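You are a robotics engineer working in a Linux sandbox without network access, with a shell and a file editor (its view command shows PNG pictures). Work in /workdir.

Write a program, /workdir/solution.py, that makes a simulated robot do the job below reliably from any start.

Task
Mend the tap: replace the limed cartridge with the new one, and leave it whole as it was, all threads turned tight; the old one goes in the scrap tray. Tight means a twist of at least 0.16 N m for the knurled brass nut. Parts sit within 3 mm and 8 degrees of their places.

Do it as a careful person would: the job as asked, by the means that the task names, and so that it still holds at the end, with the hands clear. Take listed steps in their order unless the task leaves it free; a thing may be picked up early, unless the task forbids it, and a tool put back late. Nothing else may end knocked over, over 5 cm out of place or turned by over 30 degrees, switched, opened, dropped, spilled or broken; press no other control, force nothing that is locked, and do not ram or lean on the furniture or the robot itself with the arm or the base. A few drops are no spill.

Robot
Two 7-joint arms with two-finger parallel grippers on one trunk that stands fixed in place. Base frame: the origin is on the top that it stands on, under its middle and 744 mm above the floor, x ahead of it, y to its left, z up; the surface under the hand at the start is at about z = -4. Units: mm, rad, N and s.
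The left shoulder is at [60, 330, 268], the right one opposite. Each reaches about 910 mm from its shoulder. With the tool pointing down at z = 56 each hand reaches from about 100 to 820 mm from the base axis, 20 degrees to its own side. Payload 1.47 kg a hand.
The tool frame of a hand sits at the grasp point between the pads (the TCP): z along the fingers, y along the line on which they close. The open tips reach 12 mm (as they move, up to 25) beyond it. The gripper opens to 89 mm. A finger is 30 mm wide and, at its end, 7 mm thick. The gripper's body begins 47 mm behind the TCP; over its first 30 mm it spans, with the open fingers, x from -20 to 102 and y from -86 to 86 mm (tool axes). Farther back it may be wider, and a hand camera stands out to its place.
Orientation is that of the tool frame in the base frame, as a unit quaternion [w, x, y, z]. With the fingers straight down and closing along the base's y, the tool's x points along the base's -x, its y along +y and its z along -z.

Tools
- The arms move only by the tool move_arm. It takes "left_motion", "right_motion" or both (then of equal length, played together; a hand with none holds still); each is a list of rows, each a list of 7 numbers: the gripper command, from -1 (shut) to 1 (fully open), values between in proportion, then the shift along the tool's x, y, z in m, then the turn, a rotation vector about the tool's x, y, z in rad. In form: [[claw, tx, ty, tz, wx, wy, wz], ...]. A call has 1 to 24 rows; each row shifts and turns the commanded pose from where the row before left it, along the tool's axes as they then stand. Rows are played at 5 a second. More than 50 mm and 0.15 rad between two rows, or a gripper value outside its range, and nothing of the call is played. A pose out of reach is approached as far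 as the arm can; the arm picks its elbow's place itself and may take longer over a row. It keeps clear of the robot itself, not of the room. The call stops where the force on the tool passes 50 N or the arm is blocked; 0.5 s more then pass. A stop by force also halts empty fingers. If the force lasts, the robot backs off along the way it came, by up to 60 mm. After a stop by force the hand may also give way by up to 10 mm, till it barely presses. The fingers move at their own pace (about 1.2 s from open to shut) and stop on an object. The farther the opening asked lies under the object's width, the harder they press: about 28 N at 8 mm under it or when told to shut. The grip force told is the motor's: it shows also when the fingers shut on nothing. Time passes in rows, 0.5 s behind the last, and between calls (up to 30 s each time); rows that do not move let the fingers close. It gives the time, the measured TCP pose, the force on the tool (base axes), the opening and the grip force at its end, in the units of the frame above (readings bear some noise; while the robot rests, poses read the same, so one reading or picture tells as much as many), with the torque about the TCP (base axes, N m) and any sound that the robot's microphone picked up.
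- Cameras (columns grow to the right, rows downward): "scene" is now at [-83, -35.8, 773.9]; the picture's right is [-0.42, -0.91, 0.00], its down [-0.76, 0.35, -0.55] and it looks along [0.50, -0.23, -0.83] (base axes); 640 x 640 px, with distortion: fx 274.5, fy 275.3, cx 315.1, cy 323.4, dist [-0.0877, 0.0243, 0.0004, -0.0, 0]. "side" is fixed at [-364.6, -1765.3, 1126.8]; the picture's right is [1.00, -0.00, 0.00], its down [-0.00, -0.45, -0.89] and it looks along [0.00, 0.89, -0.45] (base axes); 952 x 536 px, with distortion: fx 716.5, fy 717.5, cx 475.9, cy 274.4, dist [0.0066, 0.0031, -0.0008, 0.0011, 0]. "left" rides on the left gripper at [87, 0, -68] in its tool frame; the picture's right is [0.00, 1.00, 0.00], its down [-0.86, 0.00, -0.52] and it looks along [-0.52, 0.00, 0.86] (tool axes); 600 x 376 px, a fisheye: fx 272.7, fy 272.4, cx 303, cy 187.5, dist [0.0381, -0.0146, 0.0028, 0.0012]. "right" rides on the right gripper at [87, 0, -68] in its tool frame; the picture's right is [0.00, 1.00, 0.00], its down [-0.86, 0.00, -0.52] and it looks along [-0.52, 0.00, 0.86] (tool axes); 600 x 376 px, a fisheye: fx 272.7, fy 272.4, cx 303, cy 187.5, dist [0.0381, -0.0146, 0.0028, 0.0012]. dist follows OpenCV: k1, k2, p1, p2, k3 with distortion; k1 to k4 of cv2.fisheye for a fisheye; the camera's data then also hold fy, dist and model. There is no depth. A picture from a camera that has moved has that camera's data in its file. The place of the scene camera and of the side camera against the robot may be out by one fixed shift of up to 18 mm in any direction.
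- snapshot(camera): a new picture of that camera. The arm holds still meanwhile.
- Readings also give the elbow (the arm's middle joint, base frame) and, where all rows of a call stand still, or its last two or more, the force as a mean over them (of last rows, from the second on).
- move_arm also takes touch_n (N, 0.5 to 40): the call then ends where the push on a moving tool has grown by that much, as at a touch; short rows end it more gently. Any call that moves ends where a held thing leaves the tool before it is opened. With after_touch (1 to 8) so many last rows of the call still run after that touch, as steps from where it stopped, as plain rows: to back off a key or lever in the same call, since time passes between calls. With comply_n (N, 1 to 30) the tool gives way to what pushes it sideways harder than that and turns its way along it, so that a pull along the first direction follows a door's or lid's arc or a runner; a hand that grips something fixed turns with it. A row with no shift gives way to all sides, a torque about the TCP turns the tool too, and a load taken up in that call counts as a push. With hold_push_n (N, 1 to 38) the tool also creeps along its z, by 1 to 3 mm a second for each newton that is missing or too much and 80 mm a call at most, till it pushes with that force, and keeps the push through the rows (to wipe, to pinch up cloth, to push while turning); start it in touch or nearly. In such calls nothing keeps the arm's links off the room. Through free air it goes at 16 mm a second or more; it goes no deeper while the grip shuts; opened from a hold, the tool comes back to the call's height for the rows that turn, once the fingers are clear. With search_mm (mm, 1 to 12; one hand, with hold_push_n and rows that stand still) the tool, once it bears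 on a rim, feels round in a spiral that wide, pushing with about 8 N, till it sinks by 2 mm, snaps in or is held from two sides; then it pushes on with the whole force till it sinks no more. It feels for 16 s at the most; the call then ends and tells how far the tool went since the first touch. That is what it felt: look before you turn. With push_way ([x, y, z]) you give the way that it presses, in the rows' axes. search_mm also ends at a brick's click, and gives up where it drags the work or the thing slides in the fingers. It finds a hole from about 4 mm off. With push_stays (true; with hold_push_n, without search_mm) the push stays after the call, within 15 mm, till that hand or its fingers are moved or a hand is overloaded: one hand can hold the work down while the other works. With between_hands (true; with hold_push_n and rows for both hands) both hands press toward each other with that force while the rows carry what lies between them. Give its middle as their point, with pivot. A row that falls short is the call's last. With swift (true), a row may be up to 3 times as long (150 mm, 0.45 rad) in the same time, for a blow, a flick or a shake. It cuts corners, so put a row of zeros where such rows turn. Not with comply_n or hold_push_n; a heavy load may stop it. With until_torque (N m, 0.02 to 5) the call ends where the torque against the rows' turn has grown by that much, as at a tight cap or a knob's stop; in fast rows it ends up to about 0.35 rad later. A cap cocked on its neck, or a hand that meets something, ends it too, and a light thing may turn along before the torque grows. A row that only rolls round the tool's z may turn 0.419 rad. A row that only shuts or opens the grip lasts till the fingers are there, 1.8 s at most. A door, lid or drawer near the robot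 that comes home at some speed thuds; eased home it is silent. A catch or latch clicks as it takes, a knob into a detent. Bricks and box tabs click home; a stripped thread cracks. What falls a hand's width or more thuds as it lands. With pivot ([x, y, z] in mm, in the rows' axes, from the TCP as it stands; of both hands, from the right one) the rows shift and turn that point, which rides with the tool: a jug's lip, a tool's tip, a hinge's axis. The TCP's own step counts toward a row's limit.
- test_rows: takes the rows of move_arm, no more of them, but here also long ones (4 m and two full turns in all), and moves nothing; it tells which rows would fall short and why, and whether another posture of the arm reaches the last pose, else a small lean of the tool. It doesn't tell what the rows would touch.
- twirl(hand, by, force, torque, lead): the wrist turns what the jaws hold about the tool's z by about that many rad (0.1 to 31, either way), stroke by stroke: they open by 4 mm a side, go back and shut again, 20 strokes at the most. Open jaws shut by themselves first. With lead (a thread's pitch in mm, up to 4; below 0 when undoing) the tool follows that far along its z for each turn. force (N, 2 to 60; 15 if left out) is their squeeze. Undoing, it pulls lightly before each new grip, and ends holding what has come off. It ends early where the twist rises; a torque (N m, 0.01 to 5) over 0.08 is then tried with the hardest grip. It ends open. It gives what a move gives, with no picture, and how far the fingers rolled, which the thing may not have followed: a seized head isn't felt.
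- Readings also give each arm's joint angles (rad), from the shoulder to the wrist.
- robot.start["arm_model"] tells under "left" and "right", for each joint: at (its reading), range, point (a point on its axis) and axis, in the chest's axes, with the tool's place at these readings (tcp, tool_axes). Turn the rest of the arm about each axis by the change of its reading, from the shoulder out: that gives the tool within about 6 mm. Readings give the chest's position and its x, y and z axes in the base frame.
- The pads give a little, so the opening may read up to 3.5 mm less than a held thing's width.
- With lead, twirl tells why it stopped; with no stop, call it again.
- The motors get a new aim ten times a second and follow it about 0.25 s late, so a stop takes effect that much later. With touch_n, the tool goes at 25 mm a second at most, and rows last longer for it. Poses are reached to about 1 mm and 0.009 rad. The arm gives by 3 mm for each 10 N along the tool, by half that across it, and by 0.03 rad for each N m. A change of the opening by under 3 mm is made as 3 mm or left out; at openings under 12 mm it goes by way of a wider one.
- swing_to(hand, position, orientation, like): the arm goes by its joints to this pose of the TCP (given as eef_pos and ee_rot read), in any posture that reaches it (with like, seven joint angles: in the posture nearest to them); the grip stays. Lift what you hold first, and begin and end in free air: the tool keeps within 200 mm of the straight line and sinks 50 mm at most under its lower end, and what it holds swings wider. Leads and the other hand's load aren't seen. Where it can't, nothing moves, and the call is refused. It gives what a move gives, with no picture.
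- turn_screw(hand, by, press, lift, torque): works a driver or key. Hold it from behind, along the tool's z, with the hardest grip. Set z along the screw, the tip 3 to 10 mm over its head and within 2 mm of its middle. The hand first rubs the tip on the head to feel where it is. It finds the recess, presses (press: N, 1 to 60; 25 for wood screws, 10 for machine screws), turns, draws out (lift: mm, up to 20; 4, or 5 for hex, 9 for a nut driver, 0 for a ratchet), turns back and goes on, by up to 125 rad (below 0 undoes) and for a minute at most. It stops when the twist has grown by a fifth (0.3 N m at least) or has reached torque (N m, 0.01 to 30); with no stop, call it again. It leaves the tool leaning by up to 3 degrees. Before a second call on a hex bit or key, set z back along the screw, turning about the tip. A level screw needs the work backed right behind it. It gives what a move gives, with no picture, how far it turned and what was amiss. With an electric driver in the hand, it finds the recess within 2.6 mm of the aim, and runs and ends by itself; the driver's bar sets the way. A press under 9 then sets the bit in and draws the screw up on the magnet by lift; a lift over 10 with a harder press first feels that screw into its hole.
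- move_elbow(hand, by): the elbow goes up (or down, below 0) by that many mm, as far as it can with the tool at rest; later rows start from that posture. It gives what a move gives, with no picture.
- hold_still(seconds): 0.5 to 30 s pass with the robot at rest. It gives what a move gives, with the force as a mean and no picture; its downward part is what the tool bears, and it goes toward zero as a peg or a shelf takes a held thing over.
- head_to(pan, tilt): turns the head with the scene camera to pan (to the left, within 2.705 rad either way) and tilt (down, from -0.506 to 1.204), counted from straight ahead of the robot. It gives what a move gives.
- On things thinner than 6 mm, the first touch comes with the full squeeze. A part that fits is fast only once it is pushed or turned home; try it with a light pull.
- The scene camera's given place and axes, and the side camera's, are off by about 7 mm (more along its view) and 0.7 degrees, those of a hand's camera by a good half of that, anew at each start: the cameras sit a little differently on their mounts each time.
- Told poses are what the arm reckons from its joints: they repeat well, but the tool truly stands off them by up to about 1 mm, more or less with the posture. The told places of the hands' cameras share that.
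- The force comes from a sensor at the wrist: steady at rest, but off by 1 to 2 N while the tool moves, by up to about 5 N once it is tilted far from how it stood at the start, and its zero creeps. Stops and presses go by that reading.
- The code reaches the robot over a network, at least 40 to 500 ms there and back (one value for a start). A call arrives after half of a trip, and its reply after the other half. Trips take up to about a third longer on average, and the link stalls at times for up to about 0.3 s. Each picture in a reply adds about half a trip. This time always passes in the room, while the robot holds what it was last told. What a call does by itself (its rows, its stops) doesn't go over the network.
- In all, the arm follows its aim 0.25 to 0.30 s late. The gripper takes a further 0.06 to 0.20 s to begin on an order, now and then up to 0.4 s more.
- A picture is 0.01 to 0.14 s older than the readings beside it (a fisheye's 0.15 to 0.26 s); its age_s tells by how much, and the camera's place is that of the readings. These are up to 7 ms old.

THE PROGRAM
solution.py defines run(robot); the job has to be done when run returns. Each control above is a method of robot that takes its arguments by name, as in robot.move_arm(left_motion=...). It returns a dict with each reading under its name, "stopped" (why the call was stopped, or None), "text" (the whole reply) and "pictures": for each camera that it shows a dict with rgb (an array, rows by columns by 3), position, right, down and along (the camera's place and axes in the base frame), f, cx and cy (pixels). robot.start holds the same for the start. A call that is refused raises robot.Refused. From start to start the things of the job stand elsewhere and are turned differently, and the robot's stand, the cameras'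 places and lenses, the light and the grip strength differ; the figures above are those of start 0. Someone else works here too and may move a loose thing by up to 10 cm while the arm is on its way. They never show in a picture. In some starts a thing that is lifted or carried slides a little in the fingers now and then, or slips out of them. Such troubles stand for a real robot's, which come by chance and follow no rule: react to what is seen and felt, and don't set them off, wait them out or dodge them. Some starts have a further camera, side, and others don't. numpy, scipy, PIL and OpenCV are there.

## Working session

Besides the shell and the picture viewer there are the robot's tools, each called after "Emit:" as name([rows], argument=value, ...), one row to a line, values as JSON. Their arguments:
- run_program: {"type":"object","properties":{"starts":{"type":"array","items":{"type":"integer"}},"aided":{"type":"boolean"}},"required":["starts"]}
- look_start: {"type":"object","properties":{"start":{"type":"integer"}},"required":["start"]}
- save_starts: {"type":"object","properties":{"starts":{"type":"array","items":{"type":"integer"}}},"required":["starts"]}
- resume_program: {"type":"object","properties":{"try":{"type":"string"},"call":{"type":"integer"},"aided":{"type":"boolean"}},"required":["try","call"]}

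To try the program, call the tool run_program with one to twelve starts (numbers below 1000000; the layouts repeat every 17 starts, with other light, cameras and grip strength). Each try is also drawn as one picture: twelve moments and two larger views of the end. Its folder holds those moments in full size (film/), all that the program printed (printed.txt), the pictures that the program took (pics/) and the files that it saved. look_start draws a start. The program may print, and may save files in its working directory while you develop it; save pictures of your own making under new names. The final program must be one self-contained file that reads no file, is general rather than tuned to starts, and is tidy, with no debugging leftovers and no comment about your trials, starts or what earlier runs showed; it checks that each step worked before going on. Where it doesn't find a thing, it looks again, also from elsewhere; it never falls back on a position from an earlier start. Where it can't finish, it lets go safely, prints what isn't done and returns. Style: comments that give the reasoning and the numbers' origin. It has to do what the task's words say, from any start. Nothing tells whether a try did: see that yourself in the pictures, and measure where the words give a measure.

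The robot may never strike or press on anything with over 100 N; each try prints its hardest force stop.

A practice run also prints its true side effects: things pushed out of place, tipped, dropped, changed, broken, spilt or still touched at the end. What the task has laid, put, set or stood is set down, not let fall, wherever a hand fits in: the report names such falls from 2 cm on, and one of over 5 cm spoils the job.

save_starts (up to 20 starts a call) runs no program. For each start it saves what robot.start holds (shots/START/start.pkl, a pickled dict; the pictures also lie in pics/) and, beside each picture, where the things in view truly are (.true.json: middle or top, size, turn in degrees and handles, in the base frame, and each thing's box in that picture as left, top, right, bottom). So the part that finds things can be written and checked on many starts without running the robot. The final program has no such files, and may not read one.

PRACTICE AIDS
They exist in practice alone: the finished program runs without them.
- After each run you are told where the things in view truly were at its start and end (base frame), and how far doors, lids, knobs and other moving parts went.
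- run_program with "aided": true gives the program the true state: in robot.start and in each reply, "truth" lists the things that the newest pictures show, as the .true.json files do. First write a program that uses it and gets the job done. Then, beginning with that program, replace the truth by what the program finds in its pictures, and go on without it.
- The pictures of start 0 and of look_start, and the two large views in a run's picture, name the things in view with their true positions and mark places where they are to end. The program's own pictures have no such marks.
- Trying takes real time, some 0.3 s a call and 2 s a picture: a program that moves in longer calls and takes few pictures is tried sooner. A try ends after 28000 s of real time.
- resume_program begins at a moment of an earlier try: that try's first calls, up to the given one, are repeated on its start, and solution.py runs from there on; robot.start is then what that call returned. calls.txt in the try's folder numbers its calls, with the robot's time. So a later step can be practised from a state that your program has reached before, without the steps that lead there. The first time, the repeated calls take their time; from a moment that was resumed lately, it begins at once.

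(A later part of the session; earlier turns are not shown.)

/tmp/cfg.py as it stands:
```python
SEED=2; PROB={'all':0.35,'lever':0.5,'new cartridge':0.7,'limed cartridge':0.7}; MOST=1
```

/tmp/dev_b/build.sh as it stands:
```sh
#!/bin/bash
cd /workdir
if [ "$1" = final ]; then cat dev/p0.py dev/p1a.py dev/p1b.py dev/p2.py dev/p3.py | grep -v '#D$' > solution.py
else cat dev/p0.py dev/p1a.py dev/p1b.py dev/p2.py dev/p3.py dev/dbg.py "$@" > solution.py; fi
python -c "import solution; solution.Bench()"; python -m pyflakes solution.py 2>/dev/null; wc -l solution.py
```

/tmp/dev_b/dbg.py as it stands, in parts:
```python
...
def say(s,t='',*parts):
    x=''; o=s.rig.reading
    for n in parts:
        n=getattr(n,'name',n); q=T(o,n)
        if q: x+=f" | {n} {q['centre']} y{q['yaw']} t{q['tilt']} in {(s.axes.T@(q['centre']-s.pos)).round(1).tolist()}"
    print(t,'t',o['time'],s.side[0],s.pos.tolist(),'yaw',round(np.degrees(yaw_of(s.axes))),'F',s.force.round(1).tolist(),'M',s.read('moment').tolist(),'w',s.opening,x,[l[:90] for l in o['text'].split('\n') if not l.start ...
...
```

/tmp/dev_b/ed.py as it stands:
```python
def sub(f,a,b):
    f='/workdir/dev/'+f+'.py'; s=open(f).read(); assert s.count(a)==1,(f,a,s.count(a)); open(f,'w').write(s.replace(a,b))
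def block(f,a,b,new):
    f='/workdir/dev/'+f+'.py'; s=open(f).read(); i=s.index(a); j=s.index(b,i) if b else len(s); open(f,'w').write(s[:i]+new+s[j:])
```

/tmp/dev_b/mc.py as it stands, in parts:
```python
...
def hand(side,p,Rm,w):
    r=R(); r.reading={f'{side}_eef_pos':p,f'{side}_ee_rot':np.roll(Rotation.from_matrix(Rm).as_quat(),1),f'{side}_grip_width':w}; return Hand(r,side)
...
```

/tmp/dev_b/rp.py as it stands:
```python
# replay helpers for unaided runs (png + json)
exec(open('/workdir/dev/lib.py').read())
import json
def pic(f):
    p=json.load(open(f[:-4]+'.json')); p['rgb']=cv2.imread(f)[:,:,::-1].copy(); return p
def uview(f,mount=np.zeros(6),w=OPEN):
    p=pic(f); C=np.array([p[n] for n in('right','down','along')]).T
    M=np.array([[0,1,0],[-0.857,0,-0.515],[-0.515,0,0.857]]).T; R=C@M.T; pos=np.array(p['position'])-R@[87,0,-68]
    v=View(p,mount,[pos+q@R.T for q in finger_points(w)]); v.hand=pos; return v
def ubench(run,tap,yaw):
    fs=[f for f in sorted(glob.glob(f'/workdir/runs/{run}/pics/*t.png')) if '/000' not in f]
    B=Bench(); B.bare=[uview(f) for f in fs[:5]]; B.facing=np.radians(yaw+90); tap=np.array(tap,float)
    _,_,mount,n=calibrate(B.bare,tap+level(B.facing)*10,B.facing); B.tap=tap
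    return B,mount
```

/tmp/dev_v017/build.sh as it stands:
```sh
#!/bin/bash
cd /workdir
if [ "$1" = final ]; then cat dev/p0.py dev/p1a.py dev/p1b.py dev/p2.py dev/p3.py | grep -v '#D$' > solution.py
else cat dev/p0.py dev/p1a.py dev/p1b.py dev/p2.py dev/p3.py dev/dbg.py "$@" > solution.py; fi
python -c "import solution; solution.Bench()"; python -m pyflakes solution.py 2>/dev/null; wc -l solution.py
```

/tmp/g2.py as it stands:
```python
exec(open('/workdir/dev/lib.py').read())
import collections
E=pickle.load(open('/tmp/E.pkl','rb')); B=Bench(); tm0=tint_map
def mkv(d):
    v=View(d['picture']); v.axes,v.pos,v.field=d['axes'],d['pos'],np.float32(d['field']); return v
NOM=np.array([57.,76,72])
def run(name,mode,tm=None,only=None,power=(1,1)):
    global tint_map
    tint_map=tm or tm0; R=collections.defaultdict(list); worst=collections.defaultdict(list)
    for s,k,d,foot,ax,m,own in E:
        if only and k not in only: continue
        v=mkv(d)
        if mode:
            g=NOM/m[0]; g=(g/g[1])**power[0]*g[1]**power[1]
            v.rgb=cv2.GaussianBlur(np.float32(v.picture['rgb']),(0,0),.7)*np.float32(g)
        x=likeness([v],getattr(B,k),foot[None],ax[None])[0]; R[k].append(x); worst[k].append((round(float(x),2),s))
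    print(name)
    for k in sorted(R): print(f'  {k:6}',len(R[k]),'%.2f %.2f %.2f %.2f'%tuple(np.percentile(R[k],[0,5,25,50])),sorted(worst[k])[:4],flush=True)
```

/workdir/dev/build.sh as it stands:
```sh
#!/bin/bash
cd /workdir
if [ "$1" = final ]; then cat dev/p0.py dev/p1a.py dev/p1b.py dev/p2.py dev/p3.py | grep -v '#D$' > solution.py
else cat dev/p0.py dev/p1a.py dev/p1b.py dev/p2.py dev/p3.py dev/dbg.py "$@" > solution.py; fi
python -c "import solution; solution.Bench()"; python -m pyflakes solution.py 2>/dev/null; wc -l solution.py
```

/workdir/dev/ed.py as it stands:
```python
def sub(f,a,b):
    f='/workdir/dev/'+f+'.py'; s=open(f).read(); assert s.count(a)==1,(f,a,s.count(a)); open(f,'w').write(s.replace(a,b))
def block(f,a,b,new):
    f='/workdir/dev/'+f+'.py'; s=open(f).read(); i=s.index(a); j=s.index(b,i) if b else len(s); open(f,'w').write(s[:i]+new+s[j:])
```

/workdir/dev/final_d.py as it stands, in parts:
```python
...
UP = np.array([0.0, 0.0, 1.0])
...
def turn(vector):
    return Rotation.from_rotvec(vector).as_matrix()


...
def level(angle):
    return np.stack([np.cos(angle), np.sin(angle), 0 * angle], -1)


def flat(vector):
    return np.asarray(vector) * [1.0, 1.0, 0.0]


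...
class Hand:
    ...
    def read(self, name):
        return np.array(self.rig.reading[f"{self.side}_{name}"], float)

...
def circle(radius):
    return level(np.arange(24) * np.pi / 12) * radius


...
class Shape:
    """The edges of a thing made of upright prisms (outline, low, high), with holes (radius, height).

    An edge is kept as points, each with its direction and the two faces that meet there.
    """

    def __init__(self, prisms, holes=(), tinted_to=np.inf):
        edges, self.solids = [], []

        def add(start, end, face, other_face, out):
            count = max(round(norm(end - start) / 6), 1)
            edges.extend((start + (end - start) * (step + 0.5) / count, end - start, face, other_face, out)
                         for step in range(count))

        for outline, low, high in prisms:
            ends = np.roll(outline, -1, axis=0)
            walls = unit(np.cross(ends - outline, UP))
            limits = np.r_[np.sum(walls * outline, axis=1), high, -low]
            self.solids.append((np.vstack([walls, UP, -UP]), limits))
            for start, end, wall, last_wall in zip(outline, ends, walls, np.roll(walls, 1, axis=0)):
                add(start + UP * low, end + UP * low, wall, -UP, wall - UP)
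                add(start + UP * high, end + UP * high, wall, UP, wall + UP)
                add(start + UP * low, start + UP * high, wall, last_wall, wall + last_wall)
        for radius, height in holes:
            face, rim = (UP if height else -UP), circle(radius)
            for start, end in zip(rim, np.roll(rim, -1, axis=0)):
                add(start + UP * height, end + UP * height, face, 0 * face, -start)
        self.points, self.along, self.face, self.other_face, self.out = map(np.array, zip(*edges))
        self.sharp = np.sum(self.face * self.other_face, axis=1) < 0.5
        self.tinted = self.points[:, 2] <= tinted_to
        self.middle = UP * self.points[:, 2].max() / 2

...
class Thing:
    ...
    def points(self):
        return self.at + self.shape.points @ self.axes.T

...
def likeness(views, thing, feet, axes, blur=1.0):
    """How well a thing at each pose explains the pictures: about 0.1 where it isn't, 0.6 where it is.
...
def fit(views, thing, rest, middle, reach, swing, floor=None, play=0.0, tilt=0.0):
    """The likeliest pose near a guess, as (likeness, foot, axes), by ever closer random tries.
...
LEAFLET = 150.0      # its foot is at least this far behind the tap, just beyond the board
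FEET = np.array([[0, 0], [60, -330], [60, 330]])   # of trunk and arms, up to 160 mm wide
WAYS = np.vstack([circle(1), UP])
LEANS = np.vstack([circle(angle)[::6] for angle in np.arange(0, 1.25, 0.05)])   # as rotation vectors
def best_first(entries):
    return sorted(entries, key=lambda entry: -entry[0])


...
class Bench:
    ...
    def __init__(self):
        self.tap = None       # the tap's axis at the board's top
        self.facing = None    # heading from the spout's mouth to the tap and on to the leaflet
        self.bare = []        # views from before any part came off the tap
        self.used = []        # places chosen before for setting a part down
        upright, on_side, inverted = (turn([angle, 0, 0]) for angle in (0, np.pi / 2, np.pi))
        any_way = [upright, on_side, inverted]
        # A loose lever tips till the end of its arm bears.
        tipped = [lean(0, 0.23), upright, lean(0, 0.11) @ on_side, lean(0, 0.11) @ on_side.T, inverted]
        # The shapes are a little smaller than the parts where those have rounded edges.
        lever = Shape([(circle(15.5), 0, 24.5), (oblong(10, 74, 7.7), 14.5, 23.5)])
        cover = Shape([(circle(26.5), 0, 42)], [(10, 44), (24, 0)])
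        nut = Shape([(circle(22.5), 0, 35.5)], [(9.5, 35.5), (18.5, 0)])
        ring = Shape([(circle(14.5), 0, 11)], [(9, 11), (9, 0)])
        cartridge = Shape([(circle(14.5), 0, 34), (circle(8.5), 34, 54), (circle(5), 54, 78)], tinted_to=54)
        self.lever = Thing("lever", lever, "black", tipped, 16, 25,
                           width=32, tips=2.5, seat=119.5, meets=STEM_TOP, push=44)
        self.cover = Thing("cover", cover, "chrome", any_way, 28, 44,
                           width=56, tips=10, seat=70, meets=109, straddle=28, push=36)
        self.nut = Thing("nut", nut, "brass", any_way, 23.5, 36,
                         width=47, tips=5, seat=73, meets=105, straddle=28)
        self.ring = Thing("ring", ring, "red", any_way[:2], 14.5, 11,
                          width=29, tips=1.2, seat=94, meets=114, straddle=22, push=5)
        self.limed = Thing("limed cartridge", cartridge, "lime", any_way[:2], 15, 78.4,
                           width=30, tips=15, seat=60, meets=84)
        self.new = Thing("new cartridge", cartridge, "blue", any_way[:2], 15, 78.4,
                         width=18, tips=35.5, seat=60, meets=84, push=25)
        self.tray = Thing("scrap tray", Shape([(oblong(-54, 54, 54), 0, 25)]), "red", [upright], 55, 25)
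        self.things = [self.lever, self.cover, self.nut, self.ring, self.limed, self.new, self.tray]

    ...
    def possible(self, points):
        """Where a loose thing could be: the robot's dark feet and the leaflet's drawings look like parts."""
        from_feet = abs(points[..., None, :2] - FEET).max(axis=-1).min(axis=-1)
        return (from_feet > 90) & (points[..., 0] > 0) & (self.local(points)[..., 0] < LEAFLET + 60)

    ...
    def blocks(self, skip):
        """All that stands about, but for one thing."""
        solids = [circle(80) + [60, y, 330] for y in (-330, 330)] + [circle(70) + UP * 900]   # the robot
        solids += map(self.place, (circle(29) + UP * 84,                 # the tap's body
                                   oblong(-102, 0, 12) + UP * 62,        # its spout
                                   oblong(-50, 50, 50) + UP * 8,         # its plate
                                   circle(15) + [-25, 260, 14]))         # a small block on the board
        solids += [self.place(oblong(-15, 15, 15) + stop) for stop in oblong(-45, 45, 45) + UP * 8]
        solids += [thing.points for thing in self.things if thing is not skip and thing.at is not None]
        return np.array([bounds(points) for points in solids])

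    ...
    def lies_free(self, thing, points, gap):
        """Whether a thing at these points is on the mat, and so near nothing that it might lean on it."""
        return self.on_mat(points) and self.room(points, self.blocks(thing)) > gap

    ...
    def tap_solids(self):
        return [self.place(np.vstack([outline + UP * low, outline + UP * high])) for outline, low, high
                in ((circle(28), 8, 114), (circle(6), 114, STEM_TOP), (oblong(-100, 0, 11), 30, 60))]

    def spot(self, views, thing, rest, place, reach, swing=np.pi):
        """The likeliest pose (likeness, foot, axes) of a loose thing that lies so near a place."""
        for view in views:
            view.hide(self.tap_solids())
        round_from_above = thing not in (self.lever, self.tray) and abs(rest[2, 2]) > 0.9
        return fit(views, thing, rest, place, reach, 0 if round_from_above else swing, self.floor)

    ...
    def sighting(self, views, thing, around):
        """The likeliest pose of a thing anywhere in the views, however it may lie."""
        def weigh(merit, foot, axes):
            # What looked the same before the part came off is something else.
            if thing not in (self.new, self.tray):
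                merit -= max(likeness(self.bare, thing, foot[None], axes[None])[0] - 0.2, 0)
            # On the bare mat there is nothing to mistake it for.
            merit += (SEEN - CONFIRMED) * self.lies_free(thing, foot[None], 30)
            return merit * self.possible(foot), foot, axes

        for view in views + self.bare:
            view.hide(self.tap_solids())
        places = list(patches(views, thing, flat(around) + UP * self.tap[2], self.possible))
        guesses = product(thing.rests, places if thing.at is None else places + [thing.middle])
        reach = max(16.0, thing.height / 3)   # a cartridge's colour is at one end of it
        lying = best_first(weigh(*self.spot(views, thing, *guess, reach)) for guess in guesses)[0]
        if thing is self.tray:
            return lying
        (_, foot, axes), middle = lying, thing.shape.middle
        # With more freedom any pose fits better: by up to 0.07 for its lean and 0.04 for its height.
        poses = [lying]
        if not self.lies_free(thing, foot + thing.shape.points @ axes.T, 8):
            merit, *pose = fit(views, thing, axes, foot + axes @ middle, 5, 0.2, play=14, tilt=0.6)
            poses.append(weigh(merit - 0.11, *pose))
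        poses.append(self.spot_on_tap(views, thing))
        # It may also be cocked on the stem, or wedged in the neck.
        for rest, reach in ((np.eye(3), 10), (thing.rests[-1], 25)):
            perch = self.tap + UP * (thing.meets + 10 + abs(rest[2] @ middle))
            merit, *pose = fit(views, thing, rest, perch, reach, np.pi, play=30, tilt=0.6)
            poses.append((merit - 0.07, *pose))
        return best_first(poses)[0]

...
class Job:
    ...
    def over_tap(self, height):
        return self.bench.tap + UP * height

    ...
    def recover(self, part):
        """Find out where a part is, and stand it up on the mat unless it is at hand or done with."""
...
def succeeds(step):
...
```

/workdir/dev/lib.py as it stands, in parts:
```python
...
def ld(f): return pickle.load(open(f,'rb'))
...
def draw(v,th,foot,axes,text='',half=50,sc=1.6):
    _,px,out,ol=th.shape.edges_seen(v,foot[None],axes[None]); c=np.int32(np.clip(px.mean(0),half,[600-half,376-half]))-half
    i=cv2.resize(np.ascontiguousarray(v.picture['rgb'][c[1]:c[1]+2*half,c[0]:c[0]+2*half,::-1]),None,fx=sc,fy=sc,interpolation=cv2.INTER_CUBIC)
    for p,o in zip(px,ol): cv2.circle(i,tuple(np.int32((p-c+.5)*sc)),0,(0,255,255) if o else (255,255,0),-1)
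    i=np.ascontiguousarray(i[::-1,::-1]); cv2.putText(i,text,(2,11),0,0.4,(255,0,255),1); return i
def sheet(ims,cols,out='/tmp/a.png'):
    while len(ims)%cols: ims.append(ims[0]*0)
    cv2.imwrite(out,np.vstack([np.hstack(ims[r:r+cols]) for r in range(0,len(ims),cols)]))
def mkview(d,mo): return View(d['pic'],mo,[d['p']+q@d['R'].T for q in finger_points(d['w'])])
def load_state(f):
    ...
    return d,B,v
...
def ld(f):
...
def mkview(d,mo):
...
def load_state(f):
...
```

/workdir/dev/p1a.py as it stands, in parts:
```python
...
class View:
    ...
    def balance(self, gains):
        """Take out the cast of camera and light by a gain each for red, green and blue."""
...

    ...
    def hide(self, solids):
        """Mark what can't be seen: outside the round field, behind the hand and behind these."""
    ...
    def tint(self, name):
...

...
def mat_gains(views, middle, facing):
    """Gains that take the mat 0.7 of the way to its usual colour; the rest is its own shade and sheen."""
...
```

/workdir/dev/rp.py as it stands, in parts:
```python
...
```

View /tmp/a.png

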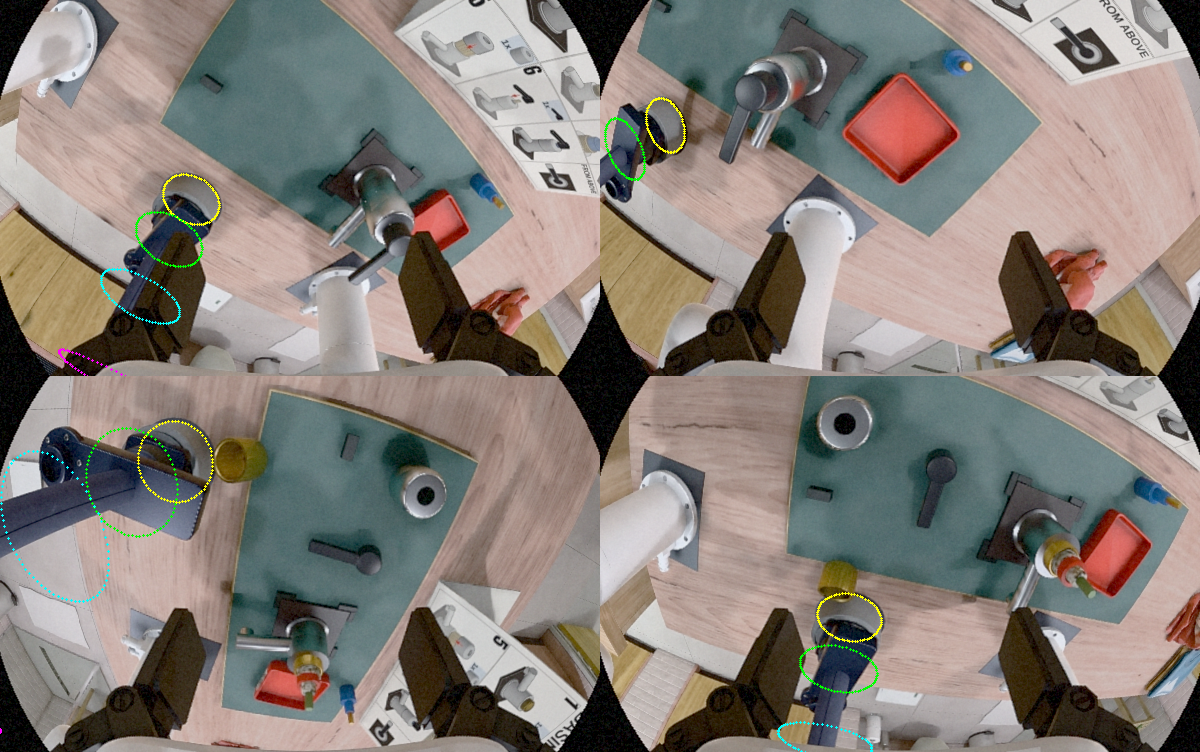

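```bash
cd /workdir; python - <<'E'
exec(open('dev/ed.py').read())
sub('p2','''FEET = np.array([[0, 0], [60, -330], [60, 330]])   # of trunk and arms, up to 160 mm wide
''','''FEET = np.array([[0, 0], [60, -330], [60, 330]])   # of the trunk, 100 mm wide, and the arms, 160 mm wide
''')
sub('p2','''        from_feet = abs(points[..., None, :2] - FEET).max(axis=-1).min(axis=-1)
        return (from_feet > 90) & (points''','''        off_feet = np.all(abs(points[..., None, :2] - FEET).max(axis=-1) > [55, 85, 85], axis=-1)
        return off_feet & (points''')
sub('p2','''        solids = [circle(80) + [60, y, 330] for y in (-330, 330)] + [circle(70) + UP * 900]   # the robot
''','''        solids = [circle(80) + [60, y, 330] for y in (-330, 330)]        # the shoulders
        solids += [circle(70) + UP * 110, circle(45) + UP * 900]         # the trunk's bracket and post
''')
E
dev/build.sh; cat > /tmp/b.py <<'E'
import sys
exec(open('/workdir/dev/rp.py').read())
def test(name,B,V):
    out=[]
    for th in (B.lever,B.cover,B.limed,B.new):
        best=(0,)
        for p in level(np.radians([-60,-20,20,60]))*75:
            for r in th.rests[::2]:
                mer,foot,ax=B.spot(V,th,r,p,max(16,th.height/3))
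                for v in B.bare: v.hide(B.tap_solids())
                if th is not B.new: mer-=max(likeness(B.bare,th,foot[None],ax[None])[0]-.2,0)
                mer*=B.possible(foot)
                if mer>best[0]: best=(mer,foot)
        out.append(f'{th.name[:5]} {best[0]:.2f} {best[-1].round() if best[0] else ""}')
    print(name,*out,flush=True)
if sys.argv[1]=='0':
    for run,z,ks in (('043_start409',11.8,(8,12,16)),('042_start307',8.5,(-108,-104))):
        B,m=ubench(run,[249,-154,z],-80); G=mat_gains(B.bare,B.tap,B.facing); fs=sorted(glob.glob(f'runs/{run}/pics/*_right.png'),key=lambda f:int(f.split('/')[-1].split('_')[0]))
        for k in ks:
            V=[uview(f,m) for f in fs[k:k+4]]
            for v in V+B.bare: v.balance(G)
            test(run,B,V)
            if '409' in run: r=B.sighting(V,B.nut,V[0].hand); print('NUT',r[0],r[1]+r[2]@B.nut.shape.middle,r[2][:,2])
for d0 in sorted(glob.glob('/workdir/runs/0[34]*_start*'))[int(sys.argv[1])::2]:
    for l in open(d0+'/printed.txt'):
        m=re.match(r'SIGHT (.*) pic (\d+) merit (\S+)',l)
        if not m or int(m[2])<8 or not os.path.exists(f'{d0}/{int(m[2]):03d}.pkl'): continue
        a=int(m[2]); S=[load_state(f'{d0}/{i:03d}.pkl') for i in range(a-3,a+1)]; d,B,_=S[-1]
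        if norm(flat(d['p']))>330: continue
        B.bare=[mkview(ld(f'{d0}/{i:03d}.pkl'),d['mount']) for i in range(2,7)]; test(d0[14:],B,[s[2] for s in S]); break
E
(timeout 560 python /tmp/b.py 0 > /tmp/s0 2>&1 & timeout 560 python /tmp/b.py 1 > /tmp/s1 2>&1; wait); cat /tmp/s0 /tmp/s1
```

```text
1702 solution.py
043_start409 lever 0.34 [87. 29. 24.] cover 0.19 [60. 85. -0.] limed 0.30 [87.  2. -0.] new c 0.20 [ 59. -28.  -0.]
NUT 0.356542083070037 [78.34 38.34 22.3 ] [0.94 0.33 0.  ]
043_start409 lever 0.38 [92. 45. 36.] cover 0.23 [ 77. -12.  -0.] limed 0.26 [91.  5. 12.] new c 0.17 [84.  0. -0.]
NUT 0.42985441997181106 [78.86 39.1  22.3 ] [0.99 0.15 0.  ]
043_start409 lever 0.30 [92. 44. 15.] cover 0.18 [56. -1. -0.] limed 0.23 [89.  3. -0.] new c 0.17 [ 65. -31.  -0.]
NUT 0.33858191904411444 [79.99 38.52 22.3 ] [ 0.99 -0.14  0.  ]
042_start307 lever 0.29 [83.  9. -0.] cover 0.18 [55.  9. 40.] limed 0.28 [70. 64. -4.] new c 0.16 [75. 32. -4.]
042_start307 lever 0.27 [ 19. -63.  21.] cover 0.18 [56. -3. -4.] limed 0.23 [87. 31.  8.] new c 0.16 [89. 18.  8.]
031_start35 lever 0.34 [ 36. -68.   4.] cover 0.18 [93.  5. 56.] limed 0.25 [83. -5.  0.] new c 0.17 [ 49. -69.   0.]
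031_start38 lever 0.27 [55. 12. 12.] cover 0.21 [55.  1. -3.] limed 0.00  new c 0.18 [ 56. -25.  -3.]
031_start47 lever 0.33 [26. 70. -6.] cover 0.20 [91.  2. -9.] limed 0.24 [111.  36.  -9.] new c 0.14 [69. 20. -9.]
041_start213 lever 0.22 [71. -3.  3.] cover 0.19 [ 87. -24.  -1.] limed 0.18 [57. 14. -1.] new c 0.14 [ 87. -14.  -1.]
031_start36 lever 0.28 [32. 74. 15.] cover 0.20 [58.  1. -1.] limed 0.00  new c 0.00 
031_start39 lever 0.29 [ 79. -24.  -3.] cover 0.18 [31. 74. 37.] limed 0.27 [48. 66. -7.] new c 0.16 [93.  5.  5.]
031_start45 lever 0.31 [ 93. -20.  13.] cover 0.23 [96. -1. -3.] limed 0.13 [69. 52. -3.] new c 0.14 [86. -9. -3.]
031_start48 lever 0.26 [ 14. -57.  14.] cover 0.25 [95. -3. -2.] limed 0.23 [87. 19. -2.] new c 0.17 [86. 20. -2.]
033_start123 lever 0.20 [66. 46.  3.] cover 0.19 [61.  4. 44.] limed 0.20 [75. 48. -0.] new c 0.17 [68. 46. -0.]
040_start212 lever 0.31 [ 80. -24.  -3.] cover 0.20 [84. 21. -6.] limed 0.15 [99. 34. -6.] new c 0.14 [76. 14. -6.]
```

```bash
cd /workdir; cat > /tmp/b.py <<'E'
import sys
exec(open('/workdir/dev/rp.py').read())
run='043_start409'
B,m=ubench(run,[249,-154,11.8],-80); G=mat_gains(B.bare,B.tap,B.facing); fs=sorted(glob.glob(f'runs/{run}/pics/*_right.png'),key=lambda f:int(f.split('/')[-1].split('_')[0]))
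th=B.nut; a=[];b=[]
for k in (8,12,16):
    V=[uview(f,m) for f in fs[k:k+4]]
    for v in V+B.bare: v.balance(G)
    for r in th.rests:
        mer,foot,ax=B.spot(V,th,r,np.array([81,39,30.]),16)
        m2,f2,a2=fit(V,th,ax,foot+ax@th.shape.middle,5,0.2,play=14,tilt=0.6)
        print(k,f'{mer:.2f}',foot+ax@th.shape.middle,ax[:,2],f'askew {m2:.2f}',f2+a2@th.shape.middle,a2[:,2],likeness(B.bare,th,f2[None],a2[None]))
    if k<16:
      for v in V:
        a.append(draw(v,th,f2,a2,'',50,1.5)); v.picture=dict(v.picture,rgb=np.uint8(np.dstack([v.tint(th.tint)*(.5+.5*v.field)]*3)*255)); b.append(draw(v,th,f2,a2,'',50,1.5))
sheet(a+b,8)
E
python /tmp/b.py
```

```text
8 0.34 [78.64 38.38 17.55] [0. 0. 1.] askew 0.43 [79.3  38.86 24.29] [-0.47 -0.08  0.88] [0.12]
8 0.36 [78.42 38.28 22.3 ] [0.94 0.34 0.  ] askew 0.38 [77.86 38.37 26.5 ] [ 0.87  0.2  -0.46] [0.16]
8 0.33 [78.35 38.32 17.55] [ 0. -0. -1.] askew 0.47 [79.77 38.57 22.97] [ 0.41  0.04 -0.91] [0.12]
12 0.41 [76.14 39.1  17.55] [0. 0. 1.] askew 0.52 [79.34 38.85 25.35] [-0.48 -0.1   0.87] [0.12]
12 0.43 [78.93 38.99 22.3 ] [0.99 0.16 0.  ] askew 0.56 [79.31 38.83 22.49] [ 0.46  0.08 -0.88] [0.12]
12 0.41 [76.16 39.16 17.55] [ 0. -0. -1.] askew 0.56 [79.32 38.86 22.82] [ 0.47  0.07 -0.88] [0.12]
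16 0.32 [76.26 38.83 17.55] [0. 0. 1.] askew 0.42 [80.23 39.25 27.14] [-0.45 -0.07  0.89] [0.12]
16 0.34 [80.   38.48 22.3 ] [ 0.99 -0.14  0.  ] askew 0.36 [77.08 38.32 19.5 ] [0.95 0.19 0.26] [0.14]
16 0.33 [75.28 38.78 17.55] [ 0. -0. -1.] askew 0.48 [80.18 38.88 24.35] [ 0.4   0.06 -0.91] [0.12]
```

View /tmp/a.png

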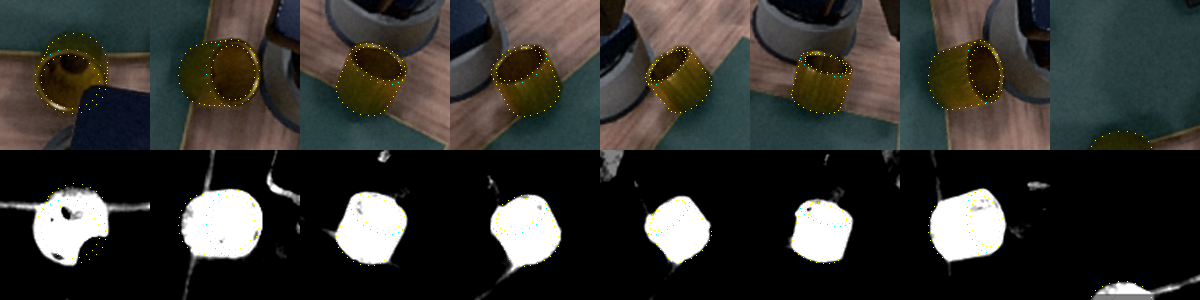

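```bash
cd /workdir; python - <<'E'
exec(open('dev/ed.py').read())
sub('p1b','''    An edge is kept as points, each with its direction and the two faces that meet there.
    """

    def __init__(self, prisms, holes=(), tinted_to=np.inf):''','''    An edge is kept as points, each with its direction and the two faces that meet there.
    The thing's colour ends at its outline, up to a height, and at its holes unless they show it too.
    """

    def __init__(self, prisms, holes=(), tinted_to=np.inf, tinted_holes=False):''')
sub('p1b','''        self.tinted = self.points[:, 2] <= tinted_to
''','''        self.tinted = (self.points[:, 2] <= tinted_to) & (self.other_face.any(axis=1) | (not tinted_holes))
''')
sub('p2','[(9.5, 35.5), (18.5, 0)])','[(9.5, 35.5), (18.5, 0)], tinted_holes=True)')
block('p2','        lying = best_first(weigh(','        poses.append(self.spot_on_tap','''        poses = best_first(weigh(*self.spot(views, thing, *guess, reach)) for guess in guesses)
        if thing is self.tray:
            return poses[0]
        # With more freedom any pose fits better: by up to 0.07 for its lean and 0.04 for its height.
        middle = thing.shape.middle
        for _, foot, axes in poses[:1 if self.lies_free(thing, *poses[0][1:], 8) else 3]:
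            pass
''')
block('p2','        for _, foot, axes in poses[:1 if','        poses.append(self.spot_on_tap','''        for _, foot, axes in poses[:3]:
            if self.lies_free(thing, foot + thing.shape.points @ axes.T, 8):
                break
            merit, *pose = fit(views, thing, axes, foot + axes @ middle, 5, 0.2, play=14, tilt=0.6)
            poses.append(weigh(merit - 0.11, *pose))
''')
E
dev/build.sh; cat > /tmp/b.py <<'E'
import sys
exec(open('/workdir/dev/rp.py').read())
run='043_start409'
B,m=ubench(run,[249,-154,11.8],-80); G=mat_gains(B.bare,B.tap,B.facing); fs=sorted(glob.glob(f'runs/{run}/pics/*_right.png'),key=lambda f:int(f.split('/')[-1].split('_')[0]))
th=B.nut; a=[];b=[]
for k in (8,12,16):
    V=[uview(f,m) for f in fs[k:k+4]]
    for v in V+B.bare: v.balance(G)
    r=B.sighting(V,B.nut,V[0].hand); print('NUT',r[0],r[1]+r[2]@B.nut.shape.middle,r[2][:,2])
E
python /tmp/b.py & cat > /tmp/h3.py <<'E'
exec(open('/tmp/g2.py').read())
run('x',1,None,('nut',),(.7,.7))
E
python /tmp/h3.py; wait; (timeout 500 python dev/sights.py '0[234]*' nut 0 > /tmp/s0 2>&1 & timeout 500 python dev/sights.py '0[234]*' nut 1 > /tmp/s1 2>&1; wait); cat /tmp/s0 /tmp/s1
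```

```text
1704 solution.py
x
  nut    84 0.64 0.66 0.72 0.79 [(0.64, '19'), (0.65, '21'), (0.65, '212'), (0.66, '17')]
NUT 0.5545027378777161 [78.19 38.4  22.3 ] [-0.94 -0.35  0.  ]
NUT 0.6857931005039758 [78.87 39.04 22.3 ] [-0.99 -0.15  0.  ]
NUT 0.5434920307349669 [79.53 38.8  25.45] [ 0.36  0.04 -0.93]
44 0
17 0
```

```bash
cd /workdir; dev/build.sh; cat dev/ev.sh; cat dev/inject2.py; cat dev/inject.py
```

```text
1704 solution.py
#!/bin/bash
# events of a try
grep -v '^$' /workdir/runs/$1/printed.txt | grep -E '^(INJECT|Trying|SIGHT|Stopped|Going|RETRY not|The tap|Trace)' | grep -v 'slipped in the' | sed -E 's/ \[[^]]*\] tilt/ tilt/; s/, /,/g; s/\.0([],])/\1/g; s/Trying again: //; s/ cartridge//; s/merit //; s/SIGHT/  s/' | cut -c1-130 | tail -n +3
_go_over=Job.go_over; _rng=[]; _due=[None]; _cnt={}; _armed=[None]
def go_over(s,*a,**k):
    h=s.hand
    if h.load and _armed[0] is not h.grasp[0]:
        if not _rng: _rng.append(np.random.default_rng(int(abs(s.bench.tap).sum())+SEED))
        r=_rng[0]; _armed[0]=h.grasp[0]; n=h.load.name; _due[0]=None
        if r.random()<PROB.get(n,PROB.get('all',0)) and _cnt.get(n,0)<MOST: _due[0]=s.rig.reading['time']+r.uniform(*((1,5) if "cart" in n else (2,8)))
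    return _go_over(s,*a,**k)
Job.go_over=go_over
_play2=Hand.play
def play2(s,rows,**k):
    if s.load and _due[0] and _armed[0] is s.grasp[0]:
        i=max(int((_due[0]-s.rig.reading['time']-1)/0.2),0)
        if i<len(rows):
            _due[0]=None; n=s.load.name; _cnt[n]=_cnt.get(n,0)+1; c=min((s.opening+12)/OPEN*2-1,1)
            s.rig.do('move_arm',**{s.side+'_motion':(rows[:i]+[[c,*r[1:]] for r in rows[i:i+3]]+[[c,0,0,0,0,0,0]])[-24:]})
            print('INJECT',n,JOB.bench.local(s.pos).round().tolist())
            return _play2(s,[s.row()])
    return _play2(s,rows,**k)
Hand.play=play2
_move=Job.move; _rng=[]
def move(s,part,deliver,tries=7):
    if not _rng: _rng.append(np.random.default_rng(int(abs(s.bench.tap).sum())+SEED))
    r=_rng[0]; first=[r.random()<PROB.get(part.name,PROB.get('all',0))]
    def d(part):
        if first[0]:
            first[0]=False; h=s.hand; rad=r.uniform(*RAD); a=r.uniform(-3.14,3.14)
            s.go_over(s.bench.tap+level(a+s.bench.facing)*rad,down(yaw_of(h.axes)) if abs(h.twist(s.bench.tap,h.axes))<2.5 else s.tap_axes(0))
            v=h.axes.T@level(r.uniform(0,6.28))*r.uniform(0,20)/1000; c=(h.opening+12)/OPEN*2-1
            s.rig.robot.move_arm(**{h.side+'_motion':[[c,*map(float,v),0,0,0]]*3})
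            print('INJECT',part.name,round(rad),round(np.degrees(a)))
            h.play([h.row()])
        deliver(part)
    _move(s,part,d,tries)
Job.move=move
```

Emit:
run_program(starts=[409], aided=true)

```text
start 409: the program ran to its end; ended at 765 s after 458 calls; force stops 0; side effects: none; picture: runs/044_start409/film.png
truly, at the start (base frame, mm): new cartridge middle [391.0, -274.0, 50.0], turned -57.0 degrees; chrome tap cover middle [249.0, -154.0, 103.0], turned -80.0 degrees; black tap lever middle [220.0, -159.0, 143.0], turned -80.0 degrees; scrap tray top [283.0, -296.0, 15.0], turned -89.0 degrees; tap leaflet middle [542.0, -179.0, 132.0], turned -74.0 degrees; basin tap body middle [225.0, -158.0, 53.0], turned -80.0 degrees; scrap tray middle [283.0, -296.0, 24.0], turned -89.0 degrees; tap work board middle [259.0, -152.0, 12.0], turned -80.0 degrees
truly, at the end (base frame, mm): new cartridge middle [249.0, -154.0, 110.0], turned 37.0 degrees; chrome tap cover middle [249.0, -154.0, 103.0], turned -28.0 degrees; black tap lever middle [220.0, -159.0, 143.0], turned -79.0 degrees; limed cartridge middle [288.0, -295.0, 54.0], turned 133.0 degrees; scrap tray top [283.0, -296.0, 15.0], turned -89.0 degrees; scrap tray middle [283.0, -296.0, 24.0], turned -89.0 degrees; basin tap body middle [225.0, -158.0, 53.0], turned -80.0 degrees; tap work board middle [259.0, -152.0, 12.0], turned -80.0 degrees; tap leaflet middle [542.0, -179.0, 132.0], turned -74.0 degrees; facial steamer plug middle [392.0, 737.0, 214.0], turned -80.0 degrees; facial steamer cord middle [331.0, 723.0, 119.0]; water jug middle [-8.0, 632.0, 172.0], turned -60.0 degrees
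```

```bash
cd /workdir; dev/ev.sh 044_start409; grep -n -B6 -A8 'slipped in the' runs/044_start409/printed.txt | cut -c1-260; cat dev/stub.py | head -30; cat dev/slides.py | head -30
```

```text
the fingers did not get hold of the ring.
  s ring pic 20 0.76 tilt 0 err [0.4,0.2,-0.2] truetilt 0
  s ring pic 25 0.88 tilt 0 err [-0.4,0,-0.2] truetilt 0
The tap is mended and whole,and the limed is in the scrap tray.
def survey(s):
    st=s.rig.robot.start; c=T(st,'cover'); tap=np.array(c['centre'])-UP*92; a=np.radians(c['yaw']+90)
    s.bench=B=Bench(tap,a,[s.lever,s.cover,s.nut,s.ring,s.limed,s.new])
    s.hand,s.other=sorted([s.hand,s.other],key=lambda h:max(h.span(B.place(u,0)) for u in (-170,170))); h=s.hand
    s.rest(s.other); sg=np.sign(h.twist()); q=[]
    for tw,z in ((2.0,330),(0.7,200),(-0.6,280),(-1.9,200)):
        h.go(tap+UP*z,s.tap_axes(sg*tw)); q.append(h.snap('cal'))
    g=lambda n:flat(next(T(o,n) for o in q+[st] if T(o,n))['centre'])+UP*tap[2]
    B.tray=g('tray'); s.new.at=g('new cartridge'); s.lever.way=a+np.pi
    h.grip(0); h.go(tap+UP*180,s.lever_axes(a)); h.touch_down(20); h.say('REF'); B.tap[2]=h.pos[2]-144.5-tip_reach(0)
Job.survey=survey
def find(s,part):
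    t=T(s.hand.snap('find_'+part.name),part.name)
    if t is None: raise Trouble('not seen')
    at=flat(t['centre'])+UP*s.bench.tap[2]; part.tilt=0
    if part is s.lever:
        part.way=np.radians(t['yaw']-90); part.tilt=np.radians(t['tilt']); at+=-level(part.way)*(29.5+(2 if t['tilt']>8 else 0))+UP*16*np.sin(part.tilt)
    print('FOUND',part.name,'moved',norm(at-part.at).round(0),'tilt',t['tilt'],s.rig.reading['time']); part.at=at
Job.find=find
def find_tray(s):
    t=T(s.hand.snap('tray'),'tray'); at=flat(t['centre'])+UP*s.bench.tap[2]; print('FOUND tray moved',norm(at-s.bench.tray).round(0)); s.bench.tray=at
Job.find_tray=find_tray
import glob,re,sys,numpy as np
for d in sorted(glob.glob(f'/workdir/runs/{sys.argv[1]}_start*/printed.txt')):
    last=None
    for l in open(d):
        m=re.match(r'(take|off|down|over) t ([\d.]+).*?\| ([a-z ]+) \[.*?\] y\S+ t(\d+) in (\[.*?\])',l)
        if not m: continue
        k,t,n,tl,v=m.groups(); v=np.array(eval(v)); tl=int(tl)
        if k in('down','over') and last and last[0]==n and (abs(v-last[1]).max()>1.9 or (abs(tl-last[2])>2 and k=='over')): print(d.split('/')[-2],k,t,n,last[1],v,last[2],tl)
        last=(n,v,tl)
```

```bash
cd /workdir; python - <<'E'
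exec(open('/workdir/dev/rp.py').read())
B,m=ubench('043_start409',[249,-154,11.8],-80); G=mat_gains(B.bare,B.tap,B.facing)
open('/workdir/dev/res409.py','w').write(f'''
_like=likeness
def likeness(views,thing,feet,axes,blur=1.0): return _like(views,thing,feet,axes,blur) if views else np.zeros(len(feet))
def run(robot):
    j=Job(robot); B=j.bench; j.hand,j.other=j.other,j.hand; j.hand.claw=-1.0
    B.tap=np.array([249,-154,11.8]); B.facing=np.radians(10); j.mount=np.array({m.tolist()}); j.gains=np.array({G.tolist()})
    B.lever.at=np.array([264,-8,12.]); B.lever.axes=turn(UP*np.radians(-167))@B.lever.rests[0]
    B.cover.at=np.array([265,93,11.8]); B.new.at=np.array([391,-274,11.8]); B.tray.at=np.array([283,-296,11.8])
    for p in (B.ring,B.limed): p.at=j.over_tap(p.seat)
    B.nut.at=j.hand.pos
    succeeds(lambda: j.recover(B.nut)); j.hand.say('END',B.nut); print('\\n'*3000)
''')
E
dev/build.sh dev/res409.py
```

```text
1715 solution.py
```

Emit:
resume_program(try="043_start409", call=108, aided=true)

```text
start 409: the program ran to its end; ended at 374 s after 103 calls; force stops 0; side effects: none; picture: runs/045_start409/film.png
truly, at the start (base frame, mm): new cartridge middle [391.0, -274.0, 50.0], turned -57.0 degrees; chrome tap cover middle [249.0, -154.0, 103.0], turned -80.0 degrees; black tap lever middle [220.0, -159.0, 143.0], turned -80.0 degrees; scrap tray top [283.0, -296.0, 15.0], turned -89.0 degrees; tap leaflet middle [542.0, -179.0, 132.0], turned -74.0 degrees; basin tap body middle [225.0, -158.0, 53.0], turned -80.0 degrees; scrap tray middle [283.0, -296.0, 24.0], turned -89.0 degrees; tap work board middle [259.0, -152.0, 12.0], turned -80.0 degrees
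truly, at the end (base frame, mm): new cartridge middle [391.0, -274.0, 50.0], turned -57.0 degrees; red pressure ring middle [248.0, -155.0, 111.0], turned -80.0 degrees; knurled brass nut middle [387.0, -384.0, 29.0], turned -128.0 degrees; chrome tap cover middle [265.0, 93.0, 33.0], turned -12.0 degrees; black tap lever middle [235.0, -15.0, 20.0], turned -77.0 degrees; limed cartridge middle [249.0, -154.0, 110.0], turned -80.0 degrees; scrap tray top [283.0, -296.0, 15.0], turned -89.0 degrees; scrap tray middle [283.0, -296.0, 24.0], turned -89.0 degrees; tap leaflet middle [542.0, -179.0, 132.0], turned -74.0 degrees; basin tap body middle [225.0, -159.0, 53.0], turned -80.0 degrees; tap work board middle [259.0, -152.0, 12.0], turned -80.0 degrees; facial steamer plug middle [392.0, 737.0, 214.0], turned -80.0 degrees; facial steamer cord middle [331.0, 723.0, 119.0]; water jug middle [-8.0, 632.0, 172.0], turned -60.0 degrees
truly, parts that move: steamer tank lid turns from 0 (shut) to 115 (open) degrees: -0 at the start, -0 to -0 on the way, -0 at the end; steamer switch turns from 0 (shut) to 16 (open) degrees: -0 at the start, -0 to -0 on the way, -0 at the end
```

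```bash
cd /workdir; grep -v '^$' runs/045_start409/printed.txt | cut -c1-230
```

```text
SIGHT nut pic 4 merit 0.58 [95.6, 42.2, 22.3] tilt 90 err [-3.0, -0.9, -3.7] truetilt 152
take t 225.3 r [83.3, 39.3, 38.1] yaw -167 F [-0.3, 0.0, 0.3] M [-0.02, -0.01, 0.0] w 46.7  | nut [81.0, 39.0, 26.0] y100.0 t152 in [0.1, -0.2, 12.3] []
off t 228.2 r [83.0, 38.7, 218.0] yaw -167 F [-0.1, 0.1, -0.8] M [-0.01, 0.02, 0.0] w 46.7  | nut [81.0, 38.0, 206.0] y100.0 t152 in [0.3, 0.2, 12.2] | body [225.0, -159.0, 53.0] y-80.0 t0 in [126.0, 223.8, 143.3] []
down t 237.8 r [140.5, 28.2, 49.9] yaw 168 F [0.3, 0.0, 1.0] M [-0.06, 0.03, 0.01] w 46.7  | nut [138.0, 29.0, 38.0] y75.0 t152 in [-0.2, -0.3, 12.2] []
SIGHT nut pic 9 merit 0.77 [149.8, 25.6, 47.3] tilt 180 err [-0.2, -0.4, 0.3] truetilt 180
take t 269.8 r [150.7, 28.1, 39.1] yaw -115 F [0.0, -0.1, 0.0] M [0.0, 0.03, 0.0] w 46.0  | nut [150.0, 26.0, 29.0] y76.0 t180 in [-0.2, 0.3, 10.3] []
off t 272.6 r [150.0, 28.7, 206.9] yaw -115 F [0.0, -0.1, -1.3] M [-0.02, 0.03, 0.0] w 46.0  | nut [149.0, 26.0, 197.0] y76.0 t180 in [-0.9, 0.3, 10.3] | body [225.0, -159.0, 53.0] y-80.0 t0 in [-104.7, 149.2, 176.9] []
UNWIND [ 0.719 -1.002 -1.401  2.581  0.129  1.019 -1.765] [ 386.  -380.4  209.8]
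UNWOUND [ 0.785  0.012  0.485  2.025 -0.007  1.101  0.035] [201.4 122.  229.9]
down t 306.0 r [386.9, -380.9, 43.1] yaw -109 F [-0.6, -0.5, 1.1] M [-0.16, 0.05, 0.0] w 46.0  | nut [390.0, -372.0, 38.0] y109.0 t106 in [-0.3, 0.0, 10.7] []
SIGHT nut pic 14 merit 0.84 [378.5, -394.3, 34.3] tilt 90 err [0.4, 0.7, -0.7] truetilt 90
take t 340.5 r [385.7, -373.0, 47.4] yaw -110 F [-0.1, -0.2, 0.4] M [-0.03, 0.04, 0.0] w 46.0  | nut [384.0, -377.0, 34.0] y160.0 t90 in [-4.3, -0.2, 13.4] []
off t 343.4 r [385.4, -372.9, 214.2] yaw -110 F [-0.1, 0.1, -0.8] M [-0.04, 0.03, 0.0] w 46.0  | nut [384.0, -377.0, 201.0] y160.0 t90 in [-4.3, 0.1, 13.2] | body [225.0, -159.0, 53.0] y-80.0 t0 in [148.2, -222.5, 161.2] []
down t 356.8 r [385.9, -382.1, 47.8] yaw -109 F [0.0, -0.2, 1.4] M [-0.15, 0.04, -0.03] w 46.0  | nut [389.0, -373.0, 38.0] y-131.0 t27 in [-4.4, -0.0, 13.0] []
SIGHT nut pic 19 merit 0.92 [386.6, -384.2, 11.8] tilt 0 err [-0.4, -0.2, 0.8] truetilt 0
END t 374.3 r [378.3, -334.0, 207.1] yaw 70 F [0.3, -1.7, -0.1] M [0.0, 0.1, 0.0] w 88.9  | nut [387.0, -384.0, 29.0] y-128.0 t0 in [44.6, -24.2, 178.1] []
```

```bash
cd /workdir; echo "SEED=11; PROB={'all':0.45}; MOST=1" > /tmp/cfg.py; dev/build.sh /tmp/cfg.py dev/inject2.py; python -c "print([(s,s%17) for s in range(49,70)])"
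```

```text
1725 solution.py
[(49, 15), (50, 16), (51, 0), (52, 1), (53, 2), (54, 3), (55, 4), (56, 5), (57, 6), (58, 7), (59, 8), (60, 9), (61, 10), (62, 11), (63, 12), (64, 13), (65, 14), (66, 15), (67, 16), (68, 0), (69, 1)]
```

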